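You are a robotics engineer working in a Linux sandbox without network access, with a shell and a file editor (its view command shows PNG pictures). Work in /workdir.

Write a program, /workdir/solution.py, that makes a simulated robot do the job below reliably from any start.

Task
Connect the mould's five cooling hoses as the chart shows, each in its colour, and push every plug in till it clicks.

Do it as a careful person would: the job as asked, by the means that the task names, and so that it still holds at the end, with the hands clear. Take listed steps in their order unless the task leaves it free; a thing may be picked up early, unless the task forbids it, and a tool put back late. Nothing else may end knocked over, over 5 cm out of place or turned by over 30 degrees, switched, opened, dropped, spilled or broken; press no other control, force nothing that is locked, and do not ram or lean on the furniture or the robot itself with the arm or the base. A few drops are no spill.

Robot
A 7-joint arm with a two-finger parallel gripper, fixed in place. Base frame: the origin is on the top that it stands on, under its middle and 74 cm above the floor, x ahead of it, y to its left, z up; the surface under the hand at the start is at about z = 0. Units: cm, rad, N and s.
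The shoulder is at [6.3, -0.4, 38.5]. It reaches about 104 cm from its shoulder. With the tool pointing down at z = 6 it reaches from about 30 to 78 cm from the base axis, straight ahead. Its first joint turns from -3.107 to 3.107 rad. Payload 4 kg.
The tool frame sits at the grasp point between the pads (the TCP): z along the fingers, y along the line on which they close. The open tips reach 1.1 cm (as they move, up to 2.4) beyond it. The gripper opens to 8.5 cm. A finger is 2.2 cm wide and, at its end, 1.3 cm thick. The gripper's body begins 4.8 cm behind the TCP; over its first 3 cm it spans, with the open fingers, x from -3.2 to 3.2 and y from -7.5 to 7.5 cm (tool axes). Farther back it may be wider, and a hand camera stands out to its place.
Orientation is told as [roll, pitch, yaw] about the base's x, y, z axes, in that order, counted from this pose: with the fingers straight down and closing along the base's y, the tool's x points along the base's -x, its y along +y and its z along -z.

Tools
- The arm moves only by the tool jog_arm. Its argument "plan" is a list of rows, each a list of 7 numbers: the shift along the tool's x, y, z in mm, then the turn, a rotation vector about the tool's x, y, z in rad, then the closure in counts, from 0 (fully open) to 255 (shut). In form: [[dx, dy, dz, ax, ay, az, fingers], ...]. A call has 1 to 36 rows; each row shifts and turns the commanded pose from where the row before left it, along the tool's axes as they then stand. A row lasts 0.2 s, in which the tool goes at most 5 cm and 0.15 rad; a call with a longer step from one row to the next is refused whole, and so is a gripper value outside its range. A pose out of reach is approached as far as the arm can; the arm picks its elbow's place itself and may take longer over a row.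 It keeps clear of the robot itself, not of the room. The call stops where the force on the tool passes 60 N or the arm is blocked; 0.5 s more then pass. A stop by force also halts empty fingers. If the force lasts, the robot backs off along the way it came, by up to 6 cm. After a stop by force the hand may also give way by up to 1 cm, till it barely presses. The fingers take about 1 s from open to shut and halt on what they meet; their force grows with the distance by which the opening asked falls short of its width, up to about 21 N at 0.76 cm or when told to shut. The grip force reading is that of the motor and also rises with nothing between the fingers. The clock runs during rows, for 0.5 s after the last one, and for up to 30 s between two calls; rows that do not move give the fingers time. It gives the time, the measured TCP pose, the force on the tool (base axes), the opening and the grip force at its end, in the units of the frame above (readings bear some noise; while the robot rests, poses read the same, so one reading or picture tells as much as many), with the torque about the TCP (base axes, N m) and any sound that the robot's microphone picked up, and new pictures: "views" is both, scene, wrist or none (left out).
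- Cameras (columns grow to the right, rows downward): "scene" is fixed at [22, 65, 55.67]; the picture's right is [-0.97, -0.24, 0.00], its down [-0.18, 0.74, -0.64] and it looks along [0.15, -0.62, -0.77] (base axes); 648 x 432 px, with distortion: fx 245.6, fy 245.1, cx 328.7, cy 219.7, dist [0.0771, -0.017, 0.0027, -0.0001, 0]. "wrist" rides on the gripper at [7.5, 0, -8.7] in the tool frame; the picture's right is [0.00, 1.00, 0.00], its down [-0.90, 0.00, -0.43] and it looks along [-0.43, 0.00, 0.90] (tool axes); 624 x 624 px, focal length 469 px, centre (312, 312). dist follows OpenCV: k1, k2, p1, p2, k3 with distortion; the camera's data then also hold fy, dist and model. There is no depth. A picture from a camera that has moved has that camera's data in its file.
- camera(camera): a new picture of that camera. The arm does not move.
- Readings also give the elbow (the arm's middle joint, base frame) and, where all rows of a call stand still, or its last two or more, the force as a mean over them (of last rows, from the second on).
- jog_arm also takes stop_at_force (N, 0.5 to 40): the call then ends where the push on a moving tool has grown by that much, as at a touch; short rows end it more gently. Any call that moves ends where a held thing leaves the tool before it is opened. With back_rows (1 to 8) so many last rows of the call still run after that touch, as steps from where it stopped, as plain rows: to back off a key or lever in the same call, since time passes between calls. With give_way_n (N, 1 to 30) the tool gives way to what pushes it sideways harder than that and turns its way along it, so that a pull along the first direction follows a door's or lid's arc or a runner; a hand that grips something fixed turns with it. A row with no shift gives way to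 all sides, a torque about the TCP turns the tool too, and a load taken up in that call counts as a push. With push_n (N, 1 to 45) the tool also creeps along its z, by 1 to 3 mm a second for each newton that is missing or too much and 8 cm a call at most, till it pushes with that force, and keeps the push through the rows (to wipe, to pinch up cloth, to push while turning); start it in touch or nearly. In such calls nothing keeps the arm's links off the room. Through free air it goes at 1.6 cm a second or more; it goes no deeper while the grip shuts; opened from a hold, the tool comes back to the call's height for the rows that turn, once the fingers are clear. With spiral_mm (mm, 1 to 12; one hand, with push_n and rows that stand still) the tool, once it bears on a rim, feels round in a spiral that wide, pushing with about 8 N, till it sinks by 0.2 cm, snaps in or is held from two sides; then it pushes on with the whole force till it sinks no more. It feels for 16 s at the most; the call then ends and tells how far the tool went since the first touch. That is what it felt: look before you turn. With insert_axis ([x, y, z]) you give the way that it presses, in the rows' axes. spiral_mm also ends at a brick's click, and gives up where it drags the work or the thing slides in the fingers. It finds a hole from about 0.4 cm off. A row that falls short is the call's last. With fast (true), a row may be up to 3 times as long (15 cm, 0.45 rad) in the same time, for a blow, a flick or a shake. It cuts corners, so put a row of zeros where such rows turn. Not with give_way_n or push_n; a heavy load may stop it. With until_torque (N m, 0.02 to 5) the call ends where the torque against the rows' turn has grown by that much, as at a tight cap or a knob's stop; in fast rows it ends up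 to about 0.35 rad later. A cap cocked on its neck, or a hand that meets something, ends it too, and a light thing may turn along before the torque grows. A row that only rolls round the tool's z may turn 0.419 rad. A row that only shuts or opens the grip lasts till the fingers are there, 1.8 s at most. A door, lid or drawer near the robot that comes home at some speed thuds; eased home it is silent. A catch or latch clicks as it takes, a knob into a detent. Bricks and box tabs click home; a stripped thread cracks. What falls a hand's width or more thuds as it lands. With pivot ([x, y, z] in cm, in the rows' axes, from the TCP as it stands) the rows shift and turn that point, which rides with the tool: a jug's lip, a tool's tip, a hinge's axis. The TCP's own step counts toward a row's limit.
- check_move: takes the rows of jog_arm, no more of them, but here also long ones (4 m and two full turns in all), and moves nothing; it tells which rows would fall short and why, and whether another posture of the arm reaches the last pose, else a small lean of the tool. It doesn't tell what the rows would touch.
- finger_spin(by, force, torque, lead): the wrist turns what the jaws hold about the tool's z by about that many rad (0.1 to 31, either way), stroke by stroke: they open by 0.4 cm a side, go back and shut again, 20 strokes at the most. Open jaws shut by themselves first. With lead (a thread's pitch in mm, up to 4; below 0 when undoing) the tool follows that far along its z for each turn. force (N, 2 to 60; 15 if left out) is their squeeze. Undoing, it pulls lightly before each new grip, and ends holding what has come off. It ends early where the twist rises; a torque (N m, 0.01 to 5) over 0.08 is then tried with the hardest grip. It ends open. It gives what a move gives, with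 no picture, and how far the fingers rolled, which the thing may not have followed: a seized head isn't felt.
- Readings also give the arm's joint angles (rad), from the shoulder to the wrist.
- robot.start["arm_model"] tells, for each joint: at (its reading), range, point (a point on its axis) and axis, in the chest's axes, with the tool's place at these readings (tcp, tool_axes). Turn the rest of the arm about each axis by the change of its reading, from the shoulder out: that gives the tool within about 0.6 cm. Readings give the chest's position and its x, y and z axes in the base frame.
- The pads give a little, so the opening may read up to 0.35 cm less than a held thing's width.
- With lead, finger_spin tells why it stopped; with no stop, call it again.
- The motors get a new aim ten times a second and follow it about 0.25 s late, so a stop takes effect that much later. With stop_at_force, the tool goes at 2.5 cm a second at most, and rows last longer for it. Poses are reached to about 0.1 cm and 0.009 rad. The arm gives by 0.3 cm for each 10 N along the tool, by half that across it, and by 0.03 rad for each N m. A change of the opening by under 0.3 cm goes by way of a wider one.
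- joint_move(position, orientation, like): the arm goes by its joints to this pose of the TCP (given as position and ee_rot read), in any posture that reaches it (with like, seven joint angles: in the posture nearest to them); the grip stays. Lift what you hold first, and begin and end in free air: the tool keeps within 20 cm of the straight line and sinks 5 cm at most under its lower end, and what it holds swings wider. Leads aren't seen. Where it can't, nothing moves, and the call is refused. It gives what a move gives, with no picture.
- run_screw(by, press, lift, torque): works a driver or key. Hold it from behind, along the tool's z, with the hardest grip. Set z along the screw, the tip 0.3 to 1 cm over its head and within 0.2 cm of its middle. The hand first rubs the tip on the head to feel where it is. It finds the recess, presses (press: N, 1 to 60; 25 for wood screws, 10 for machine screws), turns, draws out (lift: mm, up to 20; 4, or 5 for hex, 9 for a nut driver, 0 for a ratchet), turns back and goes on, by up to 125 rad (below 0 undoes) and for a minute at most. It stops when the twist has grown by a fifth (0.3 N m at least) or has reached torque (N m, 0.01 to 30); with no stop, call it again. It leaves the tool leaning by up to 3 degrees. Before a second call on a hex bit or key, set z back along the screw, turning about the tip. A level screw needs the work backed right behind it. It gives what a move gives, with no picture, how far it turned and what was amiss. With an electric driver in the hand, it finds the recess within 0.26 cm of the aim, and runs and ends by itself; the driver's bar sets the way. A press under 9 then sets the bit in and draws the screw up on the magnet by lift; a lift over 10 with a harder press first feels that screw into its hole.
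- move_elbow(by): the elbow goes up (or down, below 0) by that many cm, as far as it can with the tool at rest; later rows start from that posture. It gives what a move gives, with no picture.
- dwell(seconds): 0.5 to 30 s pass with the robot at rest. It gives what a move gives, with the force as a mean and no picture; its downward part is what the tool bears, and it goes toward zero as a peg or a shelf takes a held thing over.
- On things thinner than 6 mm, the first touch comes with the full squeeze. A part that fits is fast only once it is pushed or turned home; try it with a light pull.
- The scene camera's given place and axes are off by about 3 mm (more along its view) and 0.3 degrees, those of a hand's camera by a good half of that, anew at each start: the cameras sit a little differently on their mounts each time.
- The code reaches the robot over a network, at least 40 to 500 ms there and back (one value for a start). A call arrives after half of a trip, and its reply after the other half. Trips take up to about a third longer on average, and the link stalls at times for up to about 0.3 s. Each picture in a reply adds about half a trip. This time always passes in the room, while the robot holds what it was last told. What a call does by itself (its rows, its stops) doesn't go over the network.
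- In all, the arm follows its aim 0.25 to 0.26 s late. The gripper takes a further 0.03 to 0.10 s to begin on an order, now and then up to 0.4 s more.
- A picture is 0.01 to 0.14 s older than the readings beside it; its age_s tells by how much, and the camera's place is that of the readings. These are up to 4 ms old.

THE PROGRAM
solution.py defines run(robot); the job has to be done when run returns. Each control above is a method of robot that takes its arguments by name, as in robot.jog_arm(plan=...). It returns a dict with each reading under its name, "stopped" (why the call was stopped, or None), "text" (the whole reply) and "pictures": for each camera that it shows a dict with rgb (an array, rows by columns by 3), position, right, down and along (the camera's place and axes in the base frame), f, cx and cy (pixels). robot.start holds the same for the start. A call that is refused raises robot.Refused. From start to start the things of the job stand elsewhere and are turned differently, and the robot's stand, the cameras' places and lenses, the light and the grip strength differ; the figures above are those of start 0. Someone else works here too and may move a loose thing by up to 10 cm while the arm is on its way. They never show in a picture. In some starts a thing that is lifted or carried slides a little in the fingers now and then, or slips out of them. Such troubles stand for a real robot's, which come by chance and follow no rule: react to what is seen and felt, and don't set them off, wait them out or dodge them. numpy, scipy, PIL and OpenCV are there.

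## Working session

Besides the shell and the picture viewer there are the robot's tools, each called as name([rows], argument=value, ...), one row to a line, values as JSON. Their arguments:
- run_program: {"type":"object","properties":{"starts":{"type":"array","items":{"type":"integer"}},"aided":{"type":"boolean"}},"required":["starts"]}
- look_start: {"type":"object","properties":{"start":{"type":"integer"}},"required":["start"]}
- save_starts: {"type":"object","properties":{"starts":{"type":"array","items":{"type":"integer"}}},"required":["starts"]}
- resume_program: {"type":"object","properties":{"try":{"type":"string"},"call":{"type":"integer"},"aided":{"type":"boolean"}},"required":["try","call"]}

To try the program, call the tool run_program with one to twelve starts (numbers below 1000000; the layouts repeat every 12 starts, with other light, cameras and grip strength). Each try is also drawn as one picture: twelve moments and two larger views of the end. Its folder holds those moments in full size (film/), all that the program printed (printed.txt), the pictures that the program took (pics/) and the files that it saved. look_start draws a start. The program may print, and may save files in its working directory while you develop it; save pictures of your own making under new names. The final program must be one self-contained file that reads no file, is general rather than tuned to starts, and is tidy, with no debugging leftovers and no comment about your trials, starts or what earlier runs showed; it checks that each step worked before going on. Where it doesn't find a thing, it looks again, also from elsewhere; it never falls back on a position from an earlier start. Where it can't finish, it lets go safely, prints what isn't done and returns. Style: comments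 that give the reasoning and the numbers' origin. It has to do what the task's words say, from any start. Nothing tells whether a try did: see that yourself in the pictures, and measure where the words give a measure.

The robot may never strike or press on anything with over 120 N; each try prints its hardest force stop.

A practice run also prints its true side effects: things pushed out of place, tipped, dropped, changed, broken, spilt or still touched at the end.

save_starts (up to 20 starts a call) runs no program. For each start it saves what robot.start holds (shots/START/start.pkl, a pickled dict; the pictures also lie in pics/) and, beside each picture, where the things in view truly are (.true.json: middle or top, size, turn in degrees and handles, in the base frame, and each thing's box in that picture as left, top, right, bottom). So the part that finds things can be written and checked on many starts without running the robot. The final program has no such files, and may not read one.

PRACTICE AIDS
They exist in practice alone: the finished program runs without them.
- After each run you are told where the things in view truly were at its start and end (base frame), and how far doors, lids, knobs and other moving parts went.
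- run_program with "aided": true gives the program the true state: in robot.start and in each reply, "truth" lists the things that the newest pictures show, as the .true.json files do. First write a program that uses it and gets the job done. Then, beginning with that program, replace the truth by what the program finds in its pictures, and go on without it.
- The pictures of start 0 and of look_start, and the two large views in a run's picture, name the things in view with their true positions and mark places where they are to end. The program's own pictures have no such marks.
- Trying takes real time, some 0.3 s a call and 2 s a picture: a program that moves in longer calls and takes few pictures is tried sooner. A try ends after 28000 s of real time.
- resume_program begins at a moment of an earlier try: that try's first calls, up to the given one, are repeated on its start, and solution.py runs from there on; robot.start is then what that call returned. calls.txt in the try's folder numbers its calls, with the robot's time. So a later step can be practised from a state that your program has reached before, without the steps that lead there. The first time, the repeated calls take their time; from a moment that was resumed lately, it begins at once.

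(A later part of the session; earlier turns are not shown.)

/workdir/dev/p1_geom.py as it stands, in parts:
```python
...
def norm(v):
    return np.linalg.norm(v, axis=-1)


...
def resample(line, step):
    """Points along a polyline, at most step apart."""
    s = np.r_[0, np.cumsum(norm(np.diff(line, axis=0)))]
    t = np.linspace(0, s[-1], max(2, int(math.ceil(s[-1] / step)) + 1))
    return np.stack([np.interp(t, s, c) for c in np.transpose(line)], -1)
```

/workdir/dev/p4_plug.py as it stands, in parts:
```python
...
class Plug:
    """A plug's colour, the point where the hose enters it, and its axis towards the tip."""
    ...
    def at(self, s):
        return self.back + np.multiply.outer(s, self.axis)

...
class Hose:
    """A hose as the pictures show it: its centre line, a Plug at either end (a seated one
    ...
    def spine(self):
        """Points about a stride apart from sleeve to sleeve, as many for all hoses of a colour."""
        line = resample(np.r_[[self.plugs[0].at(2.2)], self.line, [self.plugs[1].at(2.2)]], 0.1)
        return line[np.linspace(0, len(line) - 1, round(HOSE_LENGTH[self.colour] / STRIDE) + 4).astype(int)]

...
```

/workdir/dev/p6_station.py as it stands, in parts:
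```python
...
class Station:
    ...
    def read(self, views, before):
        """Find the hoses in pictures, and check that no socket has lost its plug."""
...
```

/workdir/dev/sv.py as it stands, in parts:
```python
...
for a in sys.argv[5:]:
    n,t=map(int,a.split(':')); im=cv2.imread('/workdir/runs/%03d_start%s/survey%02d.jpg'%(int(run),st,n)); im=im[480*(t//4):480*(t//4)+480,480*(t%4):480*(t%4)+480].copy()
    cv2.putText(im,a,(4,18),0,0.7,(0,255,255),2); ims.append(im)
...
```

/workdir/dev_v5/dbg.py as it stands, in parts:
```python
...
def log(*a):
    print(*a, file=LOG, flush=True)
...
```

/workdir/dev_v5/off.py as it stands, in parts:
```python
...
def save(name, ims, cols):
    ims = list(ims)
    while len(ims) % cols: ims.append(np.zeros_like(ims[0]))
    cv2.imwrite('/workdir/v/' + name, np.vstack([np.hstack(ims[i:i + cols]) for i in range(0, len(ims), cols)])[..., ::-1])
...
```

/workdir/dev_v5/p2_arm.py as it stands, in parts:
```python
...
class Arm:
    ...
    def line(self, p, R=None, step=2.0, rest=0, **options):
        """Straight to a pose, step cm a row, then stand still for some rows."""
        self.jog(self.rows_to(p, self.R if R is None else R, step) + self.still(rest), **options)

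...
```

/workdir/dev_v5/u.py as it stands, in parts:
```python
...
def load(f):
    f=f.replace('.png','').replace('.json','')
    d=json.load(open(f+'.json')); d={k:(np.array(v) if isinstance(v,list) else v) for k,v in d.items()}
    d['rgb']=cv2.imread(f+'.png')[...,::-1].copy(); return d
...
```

View /workdir/v/a.png

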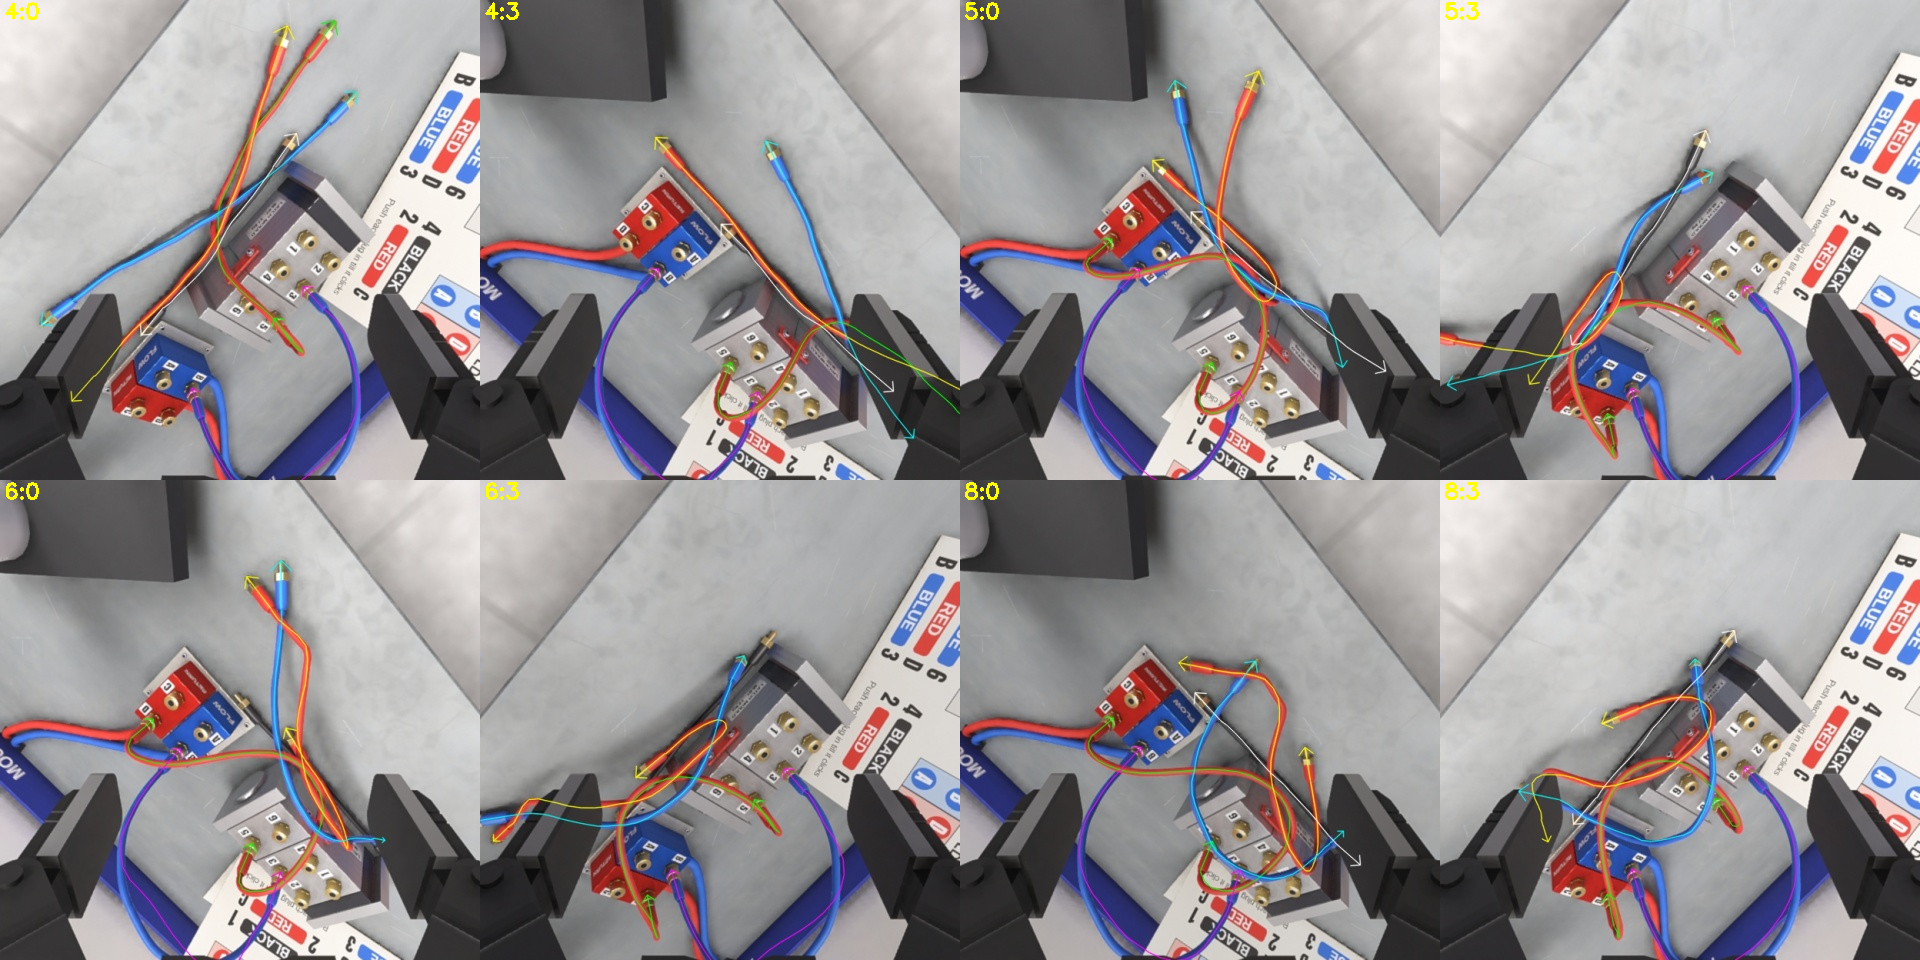

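```bash
cd /workdir; cat > dev/t24.py <<'E'
exec(open('/workdir/dev/fake.py').read())
import sys, re
def hoses(d, k):
    A = pickle.load(open(d + '/survey%02d.pkl' % k, 'rb')); o, ax, yaw = A['frame']
    return [Hose(h[0], [Plug(**p) for p in h[1]], *h[2:]) for h in A['hoses']], lambda p: (np.asarray(p) - o) @ ax
def full(h): return resample(np.r_[[h.plugs[0].at(5.4)], h.line, [h.plugs[1].at(5.4)]], 0.25)
def cross(h, o):
    a, b = full(h), full(o); far, i = cKDTree(b[:, :2]).query(a[:, :2]); near = np.flatnonzero(far < 0.5)
    return [(0.25 * (len(a) - g.mean()), (b[i[g], 2] - a[g, 2]).mean(), 0.25 * len(g), 0.25 * min(i[g].mean(), len(b) - i[g].mean())) for g in np.split(near, np.flatnonzero(np.diff(near) > 1) + 1) if len(g)]
def match(o, H):
    c = [x for x in H if x.colour == o.colour and not x.seated]
    if not c: return None, None
    dist = lambda x: min(norm(x.spine() - o.spine()).mean(), norm(x.spine()[::-1] - o.spine()).mean())
    x = min(c, key=dist); return x, dist(x)
rows = []
for d in sorted(sum((glob.glob('/workdir/runs/%03d_start*' % int(r)) for r in sys.argv[2:]), [])):
    s = 0; act = None
    for l in open(d + '/log.txt'):
        if l.startswith('CONNECT'): act = l.split()[:4]
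        if l.startswith('  shift'): sh = l
        if l.startswith('SHIFT'): act = l.split()
        if l.startswith('TROUBLE'): act = None
        if l.startswith('survey'):
            s = int(l.split()[1])
            if act:
                H0, loc = hoses(d, s - 1); H1, _ = hoses(d, s)
                half = [h for h in H0 if h.seated == 1 and h.colour == act[1]]
                if half and sys.argv[1] == act[0]:
                    h = half[0]
                    for o in H0:
                        if not o.seated and o.price < .45:
                            c = [x for x in cross(h, o) if x[1] > -1.6]
                            if c:
                                x, moved = match(o, H1); extra = ''
                                if act[0] == 'SHIFT':
                                    p = np.array(re.search(r'\[(.*?)\]', sh)[1].split(), float); a = full(h); extra = 'pinch %.0f rise %s' % (0.25 * (len(a) - norm(loc(a) - p).argmin()), sh.split()[8])
                                    h1 = [k for k in H1 if k.seated == 1]; extra += ' after ' + (str([(round(k[0]), round(float(k[1]), 1)) for k in cross(h1[0], x) if k[1] > -1.6]) if h1 and x else '?')
                                rows.append((max(k[1] for k in c), '%s %d %s/%s' % (d[14:17] + '.' + d.split('start')[1], s - 1, h.colour, o.colour) + ' ' + ' '.join('(at %.0f dz %.1f len %.0f end %.0f)' % k for k in c) + (' moved %.0f top %.0f ' % (moved, x.line[:, 2].max()) if x else ' lost ') + extra))
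            act = None
for r in sorted(rows): print(r[1])
E
OMP_NUM_THREADS=1 python3 dev/t24.py CONNECT 29 31 34; echo;  OMP_NUM_THREADS=1 python3 dev/t24.py SHIFT 29 31 34
```

```text
031.40 2 red/blue (at 17 dz -1.6 len 1 end 23) moved 0 top 1 
029.26 2 blue/blue (at 6 dz -1.5 len 2 end 10) moved 0 top 1 
034.26 7 red/red (at 14 dz -1.5 len 1 end 6) moved 0 top 1 
031.46 7 red/red (at 11 dz -1.5 len 2 end 6) moved 0 top 1 
034.17 2 blue/red (at 7 dz -1.5 len 2 end 11) moved 0 top 1 
031.39 2 blue/red (at 4 dz -1.5 len 2 end 10) moved 0 top 1 
029.29 13 red/blue (at 13 dz -1.5 len 2 end 17) moved 4 top 15 
031.37 9 red/blue (at 13 dz -1.4 len 2 end 24) moved 0 top 1 
031.46 4 blue/red (at 5 dz -1.3 len 2 end 12) moved 0 top 2 
031.42 2 blue/red (at 3 dz -1.3 len 2 end 10) moved 0 top 1 
031.46 11 red/blue (at 13 dz -1.2 len 2 end 15) moved 0 top 1 
029.27 2 blue/red (at 4 dz -1.2 len 1 end 15) moved 0 top 1 
034.38 2 blue/blue (at 5 dz -1.2 len 2 end 10) moved 0 top 1 
034.5 2 blue/red (at 5 dz -1.2 len 2 end 9) moved 0 top 2 
034.29 2 blue/red (at 5 dz -1.2 len 2 end 10) moved 0 top 1 
029.31 2 blue/blue (at 6 dz -1.2 len 1 end 8) moved 0 top 1 
031.38 2 blue/blue (at 6 dz -1.2 len 1 end 9) moved 0 top 1 
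029.34 2 blue/red (at 5 dz -1.1 len 2 end 14) moved 0 top 1 
031.47 4 blue/blue (at 6 dz -1.0 len 1 end 14) moved 0 top 1 
034.14 2 blue/blue (at 6 dz -1.0 len 2 end 10) moved 0 top 1 
034.35 3 blue/red (at 5 dz -1.0 len 2 end 28) moved 0 top 1 
029.35 3 blue/blue (at 6 dz -1.0 len 1 end 14) moved 0 top 1 
034.47 4 blue/red (at 4 dz -0.9 len 2 end 26) moved 1 top 1 
029.28 2 red/red (at 11 dz -0.9 len 2 end 21) moved 0 top 1 
031.40 2 red/red (at 12 dz -0.7 len 2 end 21) moved 0 top 1 
031.44 2 red/blue (at 11 dz -0.7 len 2 end 11) moved 0 top 1 
031.41 8 red/blue (at 18 dz -0.7 len 2 end 26) moved 11 top 7 
029.30 3 blue/red (at 11 dz -0.6 len 2 end 24) moved 0 top 3 
029.30 9 red/blue (at 1 dz -0.6 len 1 end 14) moved 0 top 1 
031.41 8 red/red (at 16 dz -0.4 len 24 end 24) moved 20 top 11 
034.5 4 red/red (at 27 dz -0.4 len 24 end 22) moved 17 top 11 
034.2 2 blue/red (at 10 dz -0.3 len 1 end 27) moved 1 top 1 
029.30 5 red/red (at 11 dz -0.2 len 2 end 21) moved 0 top 2 
029.31 8 red/blue (at 26 dz -0.1 len 2 end 23) moved 11 top 14 
031.36 5 red/blue (at 16 dz 0.1 len 1 end 7) moved 5 top 2 
029.32 2 red/blue (at 10 dz 0.1 len 2 end 10) moved 0 top 1 
034.11 5 red/blue (at 15 dz 0.2 len 2 end 21) moved 10 top 14 
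029.30 3 blue/black (at 12 dz 0.2 len 2 end 10) moved 19 top 1 
034.47 7 red/blue (at 21 dz 0.3 len 1 end 11) moved 9 top 12 
034.29 14 blue/black (at 14 dz 0.3 len 2 end 5) moved 18 top 1 
029.29 13 red/black (at 1 dz 0.4 len 1 end 18) moved 10 top 1 
029.24 5 red/blue (at 16 dz 0.4 len 1 end 7) moved 5 top 2 
031.42 7 red/black (at 14 dz 0.4 len 2 end 7) moved 7 top 11 
034.23 7 red/blue (at 20 dz 0.6 len 1 end 11) moved 12 top 16 
034.2 2 blue/red (at 10 dz 0.6 len 1 end 27) moved 2 top 1 
029.26 8 red/blue (at 16 dz 0.7 len 1 end 22) moved 20 top 20 
031.36 7 red/blue (at 15 dz 0.7 len 2 end 13) moved 10 top 15 
034.38 6 red/blue (at 16 dz 0.7 len 1 end 21) moved 16 top 1 
031.40 6 red/blue (at 13 dz 0.8 len 2 end 7) moved 9 top 15 
034.14 6 red/blue (at 16 dz 0.8 len 1 end 22) moved 18 top 1 
031.43 8 red/blue (at 20 dz 0.9 len 2 end 22) moved 14 top 16 
029.28 6 red/blue (at 13 dz 0.9 len 3 end 8) moved 9 top 15 
029.29 4 red/red (at 22 dz 0.9 len 9 end 18) moved 16 top 13 
031.38 6 red/blue (at 16 dz 1.0 len 1 end 23) moved 20 top 20 
031.47 8 red/blue (at 14 dz 1.0 len 1 end 2) moved 2 top 1 
034.26 9 red/blue (at 16 dz 1.0 len 1 end 22) moved 20 top 20 
034.41 7 red/blue (at 13 dz 1.0 len 3 end 8) moved 5 top 10 
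034.5 4 red/blue (at 27 dz 1.0 len 2 end 25) moved 14 top 10 
034.29 12 red/blue (at 14 dz 1.2 len 3 end 8) moved 4 top 9 
029.24 7 red/blue (at 14 dz 1.2 len 2 end 11) moved 10 top 15 
029.29 4 red/blue (at 28 dz 1.5 len 2 end 25) moved 17 top 12 
034.35 5 red/blue (at 16 dz 1.5 len 3 end 24) moved 11 top 13 
031.41 10 red/blue (at 27 dz 1.6 len 3 end 17) (at 18 dz 2.3 len 3 end 8) moved 1 top 11 

034.26 2 blue/blue (at 6 dz -1.4 len 2 end 10) moved 0 top 1 pinch 9 rise 6 after []
029.25 9 red/blue (at 8 dz -1.0 len 2 end 18) moved 0 top 1 pinch 15 rise 9 after []
031.37 4 blue/blue (at 6 dz -0.8 len 1 end 24) moved 0 top 1 pinch 15 rise 9 after []
029.25 4 blue/blue (at 5 dz -0.7 len 2 end 23) moved 0 top 1 pinch 16 rise 10 after []
031.41 7 red/blue (at 20 dz -0.7 len 2 end 25) moved 1 top 1 pinch 3 rise 5 after [(18, -0.7)]
031.39 4 red/red (at 11 dz -0.7 len 1 end 6) moved 0 top 1 pinch 4 rise 5 after []
031.37 8 red/blue (at 7 dz -0.3 len 2 end 18) moved 1 top 1 pinch 14 rise 8 after [(13, -1.4)]
029.27 4 red/red (at 11 dz -0.3 len 1 end 6) moved 0 top 1 pinch 4 rise 5 after []
031.41 7 red/red (at 24 dz -0.2 len 16 end 28) moved 1 top 2 pinch 3 rise 5 after [(16, -0.4)]
031.39 9 blue/black (at 7 dz 0.4 len 2 end 10) moved 1 top 1 pinch 13 rise 8 after []
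029.27 9 blue/black (at 6 dz 0.4 len 2 end 10) moved 1 top 1 pinch 14 rise 8 after []
031.36 2 blue/blue (at 6 dz 0.4 len 1 end 7) moved 2 top 2 pinch 12 rise 8 after []
029.25 4 blue/red (at 6 dz 0.5 len 2 end 8) moved 2 top 1 pinch 16 rise 10 after []
029.24 2 blue/blue (at 6 dz 0.6 len 1 end 7) moved 1 top 1 pinch 12 rise 8 after []
034.5 13 red/blue (at 1 dz 0.7 len 1 end 8) moved 15 top 2 pinch 20 rise 12 after []
034.23 6 red/blue (at 20 dz 0.8 len 2 end 7) moved 5 top 3 pinch 4 rise 5 after [(20, 0.6)]
031.43 4 red/red (at 12 dz 0.8 len 1 end 8) moved 2 top 1 pinch 20 rise 12 after []
034.17 9 red/blue (at 7 dz 0.9 len 2 end 13) moved 1 top 1 pinch 16 rise 10 after []
029.31 4 red/red (at 12 dz 1.0 len 1 end 9) moved 2 top 1 pinch 20 rise 12 after []
031.37 4 blue/red (at 7 dz 1.1 len 2 end 9) moved 2 top 1 pinch 15 rise 9 after []
034.47 6 red/blue (at 20 dz 1.4 len 2 end 8) moved 4 top 2 pinch 4 rise 5 after [(21, 0.3)]
034.35 7 red/blue (at 10 dz 3.7 len 10 end 14) moved 3 top 15 pinch 15 rise 9 after []
029.29 12 red/blue (at 1 dz 11.8 len 2 end 16) moved 4 top 14 pinch 20 rise 12 after [(13, -1.5)]
```

```bash
cd /workdir; cat > dev/t25.py <<'E'
exec(open('/workdir/dev/fake.py').read())
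import sys, re
def hoses(d, k):
    A = pickle.load(open(d + '/survey%02d.pkl' % k, 'rb')); o, ax, yaw = A['frame']
    return [Hose(h[0], [Plug(**p) for p in h[1]], *h[2:]) for h in A['hoses']], lambda p: (np.asarray(p) - o) @ ax
tiles = []
def tile(H, loc, text, marks=()):
    im = np.full((250, 400, 3), 235, np.uint8); px = lambda p: np.int32((np.asarray(p)[..., :2] * [1, -1] + [48, 33]) * 5)
    for a, b in (((-11, -5.6), (12.4, 5.6)), ((-30.6, -5), (-19.4, 5))): cv2.rectangle(im, tuple(map(int, px(a))), tuple(map(int, px(b))), (170, 170, 170), -1)
    cv2.line(im, (0, 20), (400, 20), (0, 0, 0), 1); segs = []
    for h in H:
        s = resample(loc(np.r_[[h.plugs[0].at(5.4)], h.line, [h.plugs[1].at(5.4)]]), .5); col = {'red': (220, 30, 30), 'blue': (30, 90, 230), 'black': (40, 40, 40)}[h.colour]
        segs += [(a[2], a, b, col if h.seated < 2 else tuple((c + 255) // 2 for c in col), 6 if min(i, len(s) - i) < 11 else 3) for i, (a, b) in enumerate(zip(s, s[1:]))]
    for z, a, b, col, w in sorted(segs, key=lambda s: s[0]): cv2.line(im, tuple(map(int, px(a))), tuple(map(int, px(b))), col, w if z < 5 else w - 1)
    for m, c in zip(marks, ((0, 160, 0), (200, 120, 0))): cv2.circle(im, tuple(map(int, px(m))), 6, c, 2)
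    cv2.putText(im, text, (4, 243), 0, .5, (0, 0, 0), 1); cv2.rectangle(im, (0, 0), (399, 249), (0, 0, 0), 1); return im
pat = sys.argv[1]
for d in sorted(sum((glob.glob('/workdir/runs/%03d_start%s' % (int(r.split('.')[0]), (r.split('.') + ['*'])[1])) for r in sys.argv[2:]), [])):
    act = None
    for l in open(d + '/log.txt'):
        if l.startswith('  shift'): sh = l
        if l.startswith('SHIFT'): act = sh
        if l.startswith('CONNECT'): act = l
        if l.startswith('TROUBLE') and act: act += ' TROUBLE'
        if l.startswith('survey'):
            s = int(l.split()[1])
            if act and re.search(pat, act):
                M = [np.array(x.split(), float) for x in re.findall(r'\[(.*?)\]', act)[:2]]; n = d.split('start')[1]
                tiles += [tile(*hoses(d, s - 1), f'{n}:{s - 1} ' + ' '.join(act.split()[:4]), M), tile(*hoses(d, s), f'{n}:{s} after' + ' TROUBLE' * ('TROUBLE' in act), M)]
            act = None
save('a.png', tiles, 4); print(len(tiles))
E
OMP_NUM_THREADS=1 python3 dev/t25.py haul 34
```

```text
28
```

View /workdir/v/a.png

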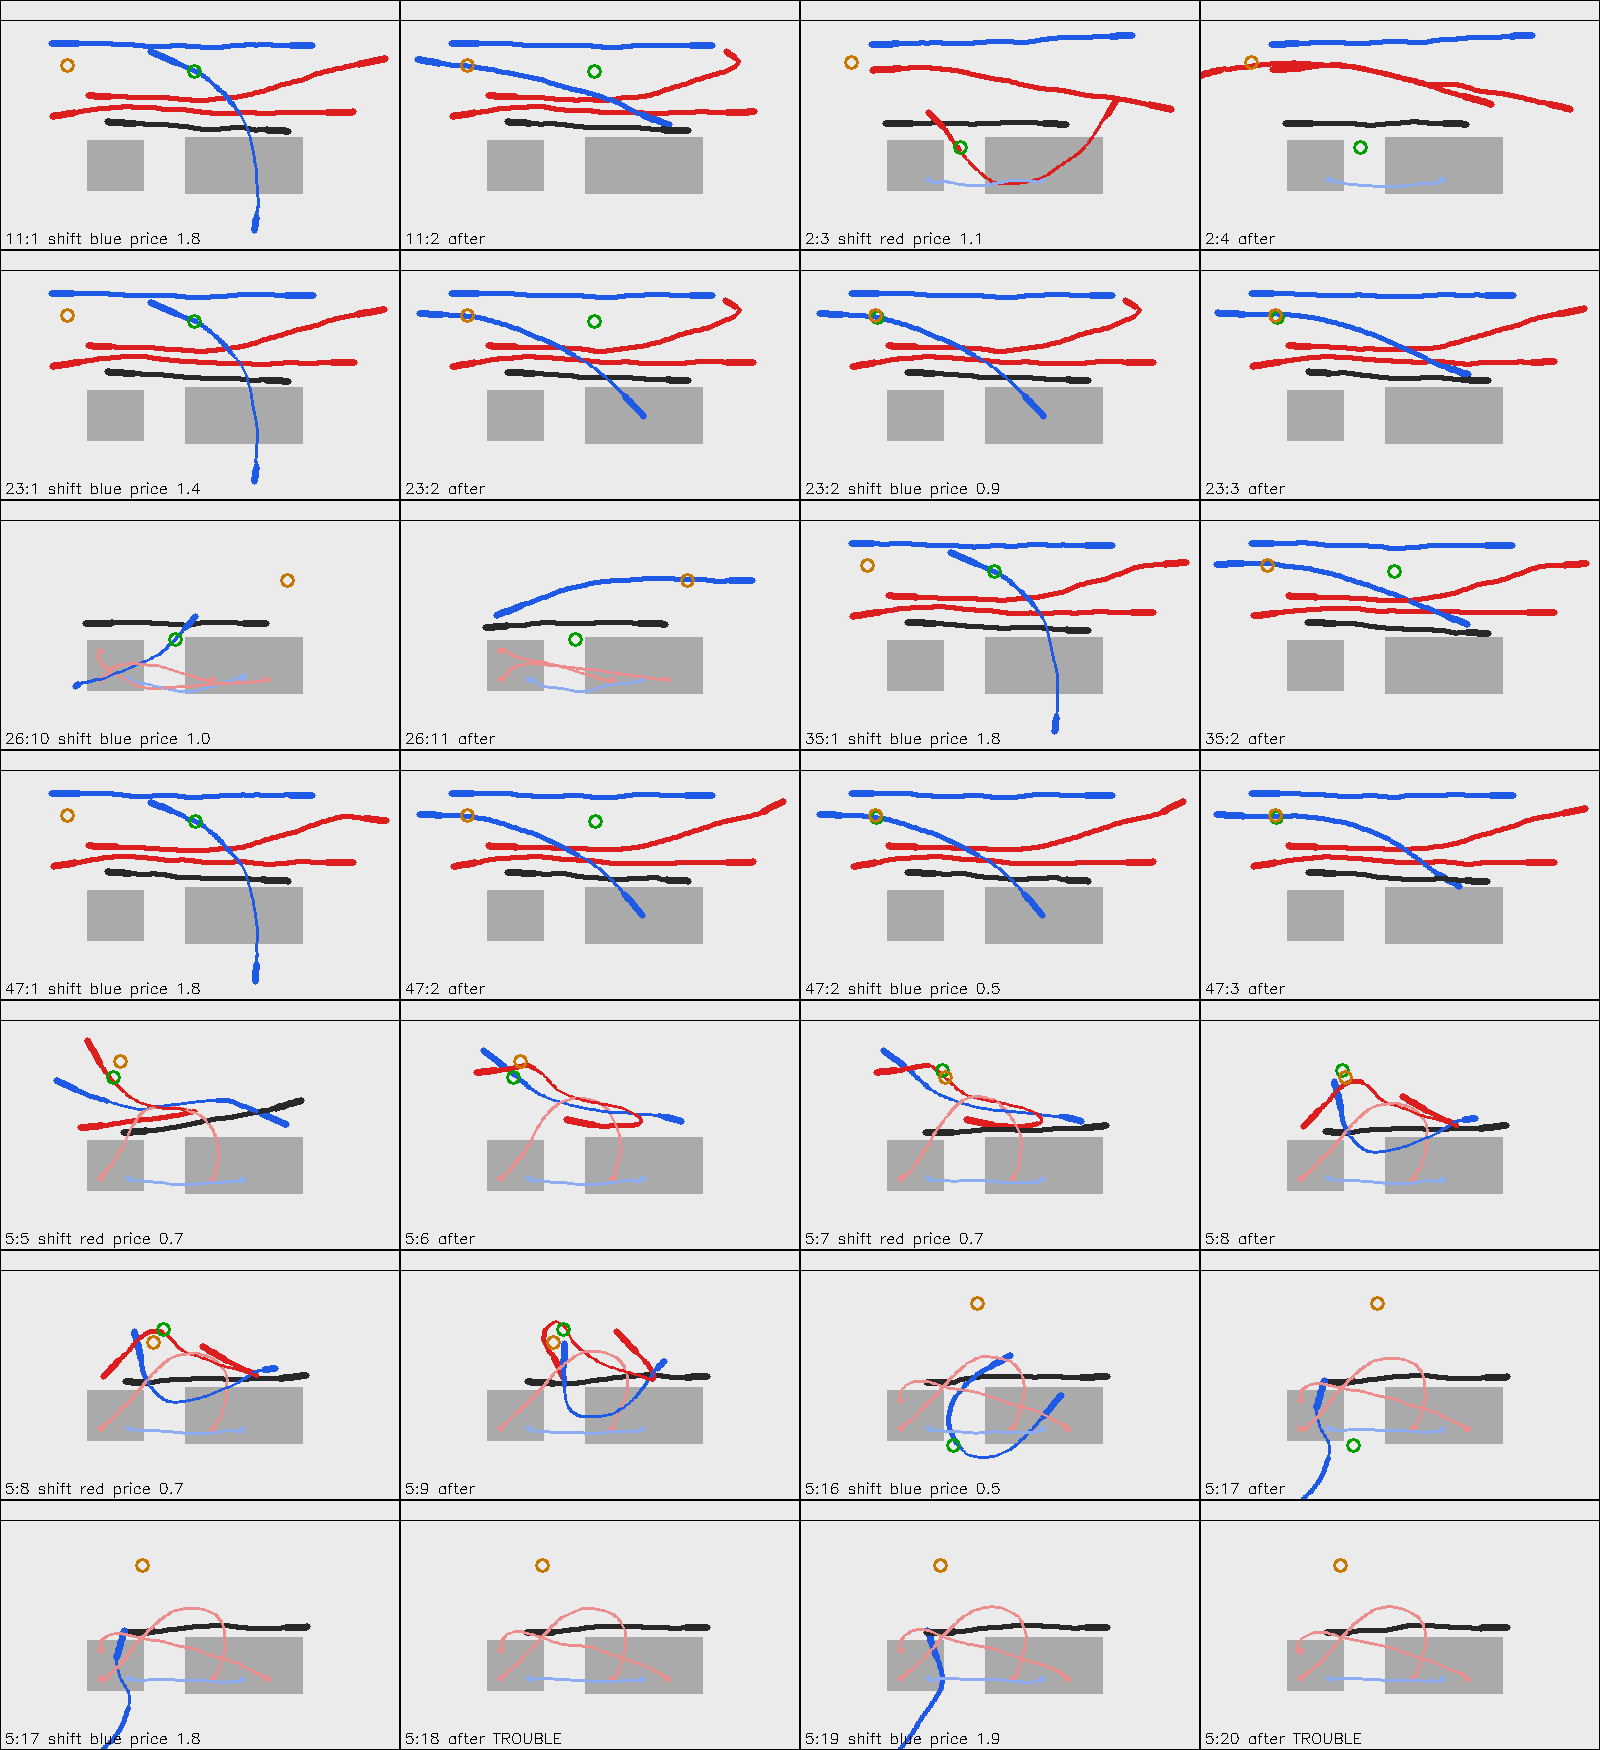

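```bash
cd /workdir; cat > dev/t26.py <<'E'
exec(open('/workdir/dev/t24.py').read().split('rows = []')[0])
from collections import defaultdict
for d in sorted(sum((glob.glob('/workdir/runs/%03d_start*' % int(r)) for r in sys.argv[1:]), [])):
    s = 0; act = None; out = []
    for l in open(d + '/log.txt'):
        if l.startswith('CONNECT'): act = l.split()[:4]
        if l.startswith(('SHIFT', 'TROUBLE')): act = None
        if l.startswith('survey'):
            s = int(l.split()[1])
            if act and act[1] != 'black':
                H0, loc = hoses(d, s - 1); H1, _ = hoses(d, s)
                half = [h for h in H1 if h.seated == 1]
                if half and not any(h.seated == 1 for h in H0):
                    c = [x for x in H0 if x.colour == act[1] and not x.seated]; rest = [x for x in H1 if x.colour == act[1] and not x.seated]
                    h = max(c, key=lambda x: match(x, rest)[1] or 0)
                    if act[2] == '1': h = Hose(h.line[::-1], h.plugs[::-1], h.price)
                    ov = lambda h, H: ['%s%.0f%s' % (o.colour[:3], k[0], '?' * (k[1] < 0.2)) for o in H if not o.seated and o is not h and o.line[0].tolist() not in (h.line[0].tolist(), h.line[-1].tolist()) and o.price < .45 for k in cross(h, o) if k[1] > -0.3]
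                    b, a = ov(h, H0), ov(half[0], H1); tw = [len(ov(x, H0)) for x in c]
                    if a or b: out.append('%s:%s%s>%s' % (act[3], ','.join(b), '(twin free)' * (min(tw) == 0 and len(b) > 0), ','.join(a)))
            act = None
    print(int(d.split('start')[1]) % 12, d[14:17], *out)
E
OMP_NUM_THREADS=1 python3 dev/t26.py 29 31 34 | sort -n
```

```text
Traceback (most recent call last):
  File "/workdir/dev/t26.py", line 18, in <module>
    b, a = ov(h, H0), ov(half[0], H1); tw = [len(ov(x, H0)) for x in c]
           ~~^^^^^^^
  File "/workdir/dev/t26.py", line 17, in <lambda>
    ov = lambda h, H: ['%s%.0f%s' % (o.colour[:3], k[0], '?' * (k[1] < 0.2)) for o in H if not o.seated and o is not h and o.line[0].tolist() not in (h.line[0].tolist(), h.line[-1].tolist()) and o.price < .45 for k in cross(h, o) if k[1] > -0.3]
                                                         ~~~~^~~~~~~~~~~~~~
TypeError: can't multiply sequence by non-int of type 'numpy.bool'
```

```bash
cd /workdir; sed -i "s/'?' \* (k\[1\] < 0.2)/'?' * int(k[1] < 0.2)/" dev/t26.py; OMP_NUM_THREADS=1 python3 dev/t26.py 29 31 34 | sort -n
```

```text
0 029 3:blu12(twin free)>blu6 5:blu34(twin free)>blu16 2:blu20>blu14
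0 031 3:blu12(twin free)>blu6 5:blu36(twin free)>blu16? 2:blu20>blu15
1 029 B:red20>red6 C:blu7?>
1 031 D:red39?> B:red19>red7
2 029 2:blu31?>blu16
2 031 2:blu32>blu16
2 034 2:>blu16
2 034 2:blu31>blu16
2 034 2:blu32?>blu16
2 034 B:red32?(twin free)>red10?,red10 D:red24?>
3 029 A:bla19>bla6
3 031 A:bla18>bla7
4 029 2:blu31?>blu13
4 031 2:blu32>blu13
5 029 5:red36(twin free)>red22,blu28 C:blu6>blu1
5 031 5:red35,blu30(twin free)>blu20? 2:blu27,blu11>blu27,blu18
5 034 2:blu28?>blu13 6:bla14>
5 034 2:blu28?>blu14 6:bla15>bla14
5 034 5:blu30?> 2:blu29>blu7 6:bla22?>
5 034 5:red36(twin free)>blu27 2:blu48,blu2,bla0>
6 029 B:bla36(twin free)>bla12? D:>red11?
6 031 3:bla18?(twin free)> 2:bla24?>bla14
7 029 D:red17>red12 C:blu32>blu26?
7 031 D:red17>red12 C:blu27?>blu20
8 029 5:>blu10? 2:bla28>
8 031 2:bla28?>
9 029
9 031
10 029
10 031 5:blu40?(twin free)>
11 029 B:blu31?> 5:red23,blu40> C:blu40,blu34>
11 031 B:blu30(twin free)> 5:red21?> C:blu40,blu28>blu14
11 034 5:blu37>blu16 2:blu10>blu10
11 034 5:blu38?>blu15? C:blu54>
11 034 D:blu24?>blu20 2:blu30,blu17>
11 034 D:blu27>blu20 2:blu2>
```

```bash
cd /workdir; grep -n -B12 -A22 "isn't locked" runs/034_start26/log.txt | grep -v prove | cut -c1-170; grep -h '^  pull' runs/03[14]_start*/log.txt | sed 's/.*\[\(.*\)\].*/\1/' | awk '{printf "%.1f\n", $3}' | sort -n | uniq -c | tr '\n' ' '; grep -h -A1 '^  pull' runs/034_start14/log.txt | cut -c1-200 | head -4
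```

```text
190-    blue 0.18 A [11 14  1] 0.86 top 18
191-    black 0.28 [-28   8   1] 0.63 [3 8 1] 0.62 top 1
193-CONNECT blue 1 6 price 1.8 risk 0.3 lean 35
194-  close score 0.93 moved [ 0.1  -0.05 -0.03] [-0.02 -0.    0.02] 
195-  at grip [ 0.   -0.07 -0.02] None
196-  opening 1.48
197-  side 105 fall -180
198-  held score 0.79 moved [ 0.05 -0.12  0.06] [ 0.01  0.01 -0.01] 
199-  push 9 [ 0.05 -0.03 -0.79]  False
200-  push 20 [ 0.01  0.18 -2.04] snap False
201-  pull [-0.03  0.25 -2.05]  None
202:TROUBLE the plug isn't locked in socket 6
203-  scene 18 t 913
204-survey 13 4 views t 935 cpu 86
205-    red 0.48 5 D top 32
206-    red 0.29 2 C top 27
207-    blue 0.47 B 3 top 26
208-    blue 0.33 A [-6  3 12] 0.42 top 30
209-    black 0.24 [3 8 1] 0.75 [-28   8   1] 0.64 top 1
210-survey 14 6 views t 947 cpu 89
211-    red 0.24 5 D top 31
212-    red 0.21 2 C top 27
213-    blue 0.29 3 B top 28
214-    blue 0.29 A [-5  2 12] 0.47 top 29
215-    black 0.23 [2 8 1] 0.78 [-28   8   1] 0.60 top 1
217-CONNECT blue 1 6 price 0.6 risk 0.4 lean 55
218-  close score 0.64 moved [ 0.2  -0.03 -0.24] [ 0.17 -0.05 -0.16] 
219-  at grip [ 0.05  0.08 -0.08] None
220-  opening 1.48
221-HEARD pop at 984.3
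222-  side 90 fall -180
223-  held score 0.87 moved [ 0.04 -0.05  0.07] [ 0.03  0.02 -0.02] 
224-  push 9 [ 0.01  0.16 -0.81]  False
      1 -2.0       1 -1.9       4 -1.8       3 -1.7      15 -1.6      74 -1.5     123 -1.4       7 -1.3       1 -1.2   pull [ 0.03 -0.05 -1.4 ]  stopped in row 4: the force on the tool changed by as much as was asked; the commanded pose now lies on the row's line, as far along as the tool got
  push 10 [ 0.03 -0.05 -1.41]  True
--
  pull [-0.13  0.05 -1.41]  stopped in row 5: the force on the tool changed by as much as was asked; the commanded pose now lies on the row's line, as far along as the tool got
```

```bash
cd /workdir; ls; wc -l dev/p*.py dev/dbg.py; cat dev/mk.sh
```

```text
__pycache__
dev
dev_v1
dev_v2
dev_v3
dev_v4
dev_v5
pics
runs
shots
solution.py
start0
v
   117 dev/p1_geom.py
   378 dev/p2_arm.py
   215 dev/p3_view.py
   385 dev/p4_plug.py
    73 dev/p5_hold.py
   167 dev/p6_station.py
   330 dev/p7_plan.py
   269 dev/p8_job.py
    49 dev/dbg.py
  1983 total
cd /workdir/dev; cat p1_geom.py dbg.py p[2-9]*.py > ../solution.py; python3 -m py_compile ../solution.py
```

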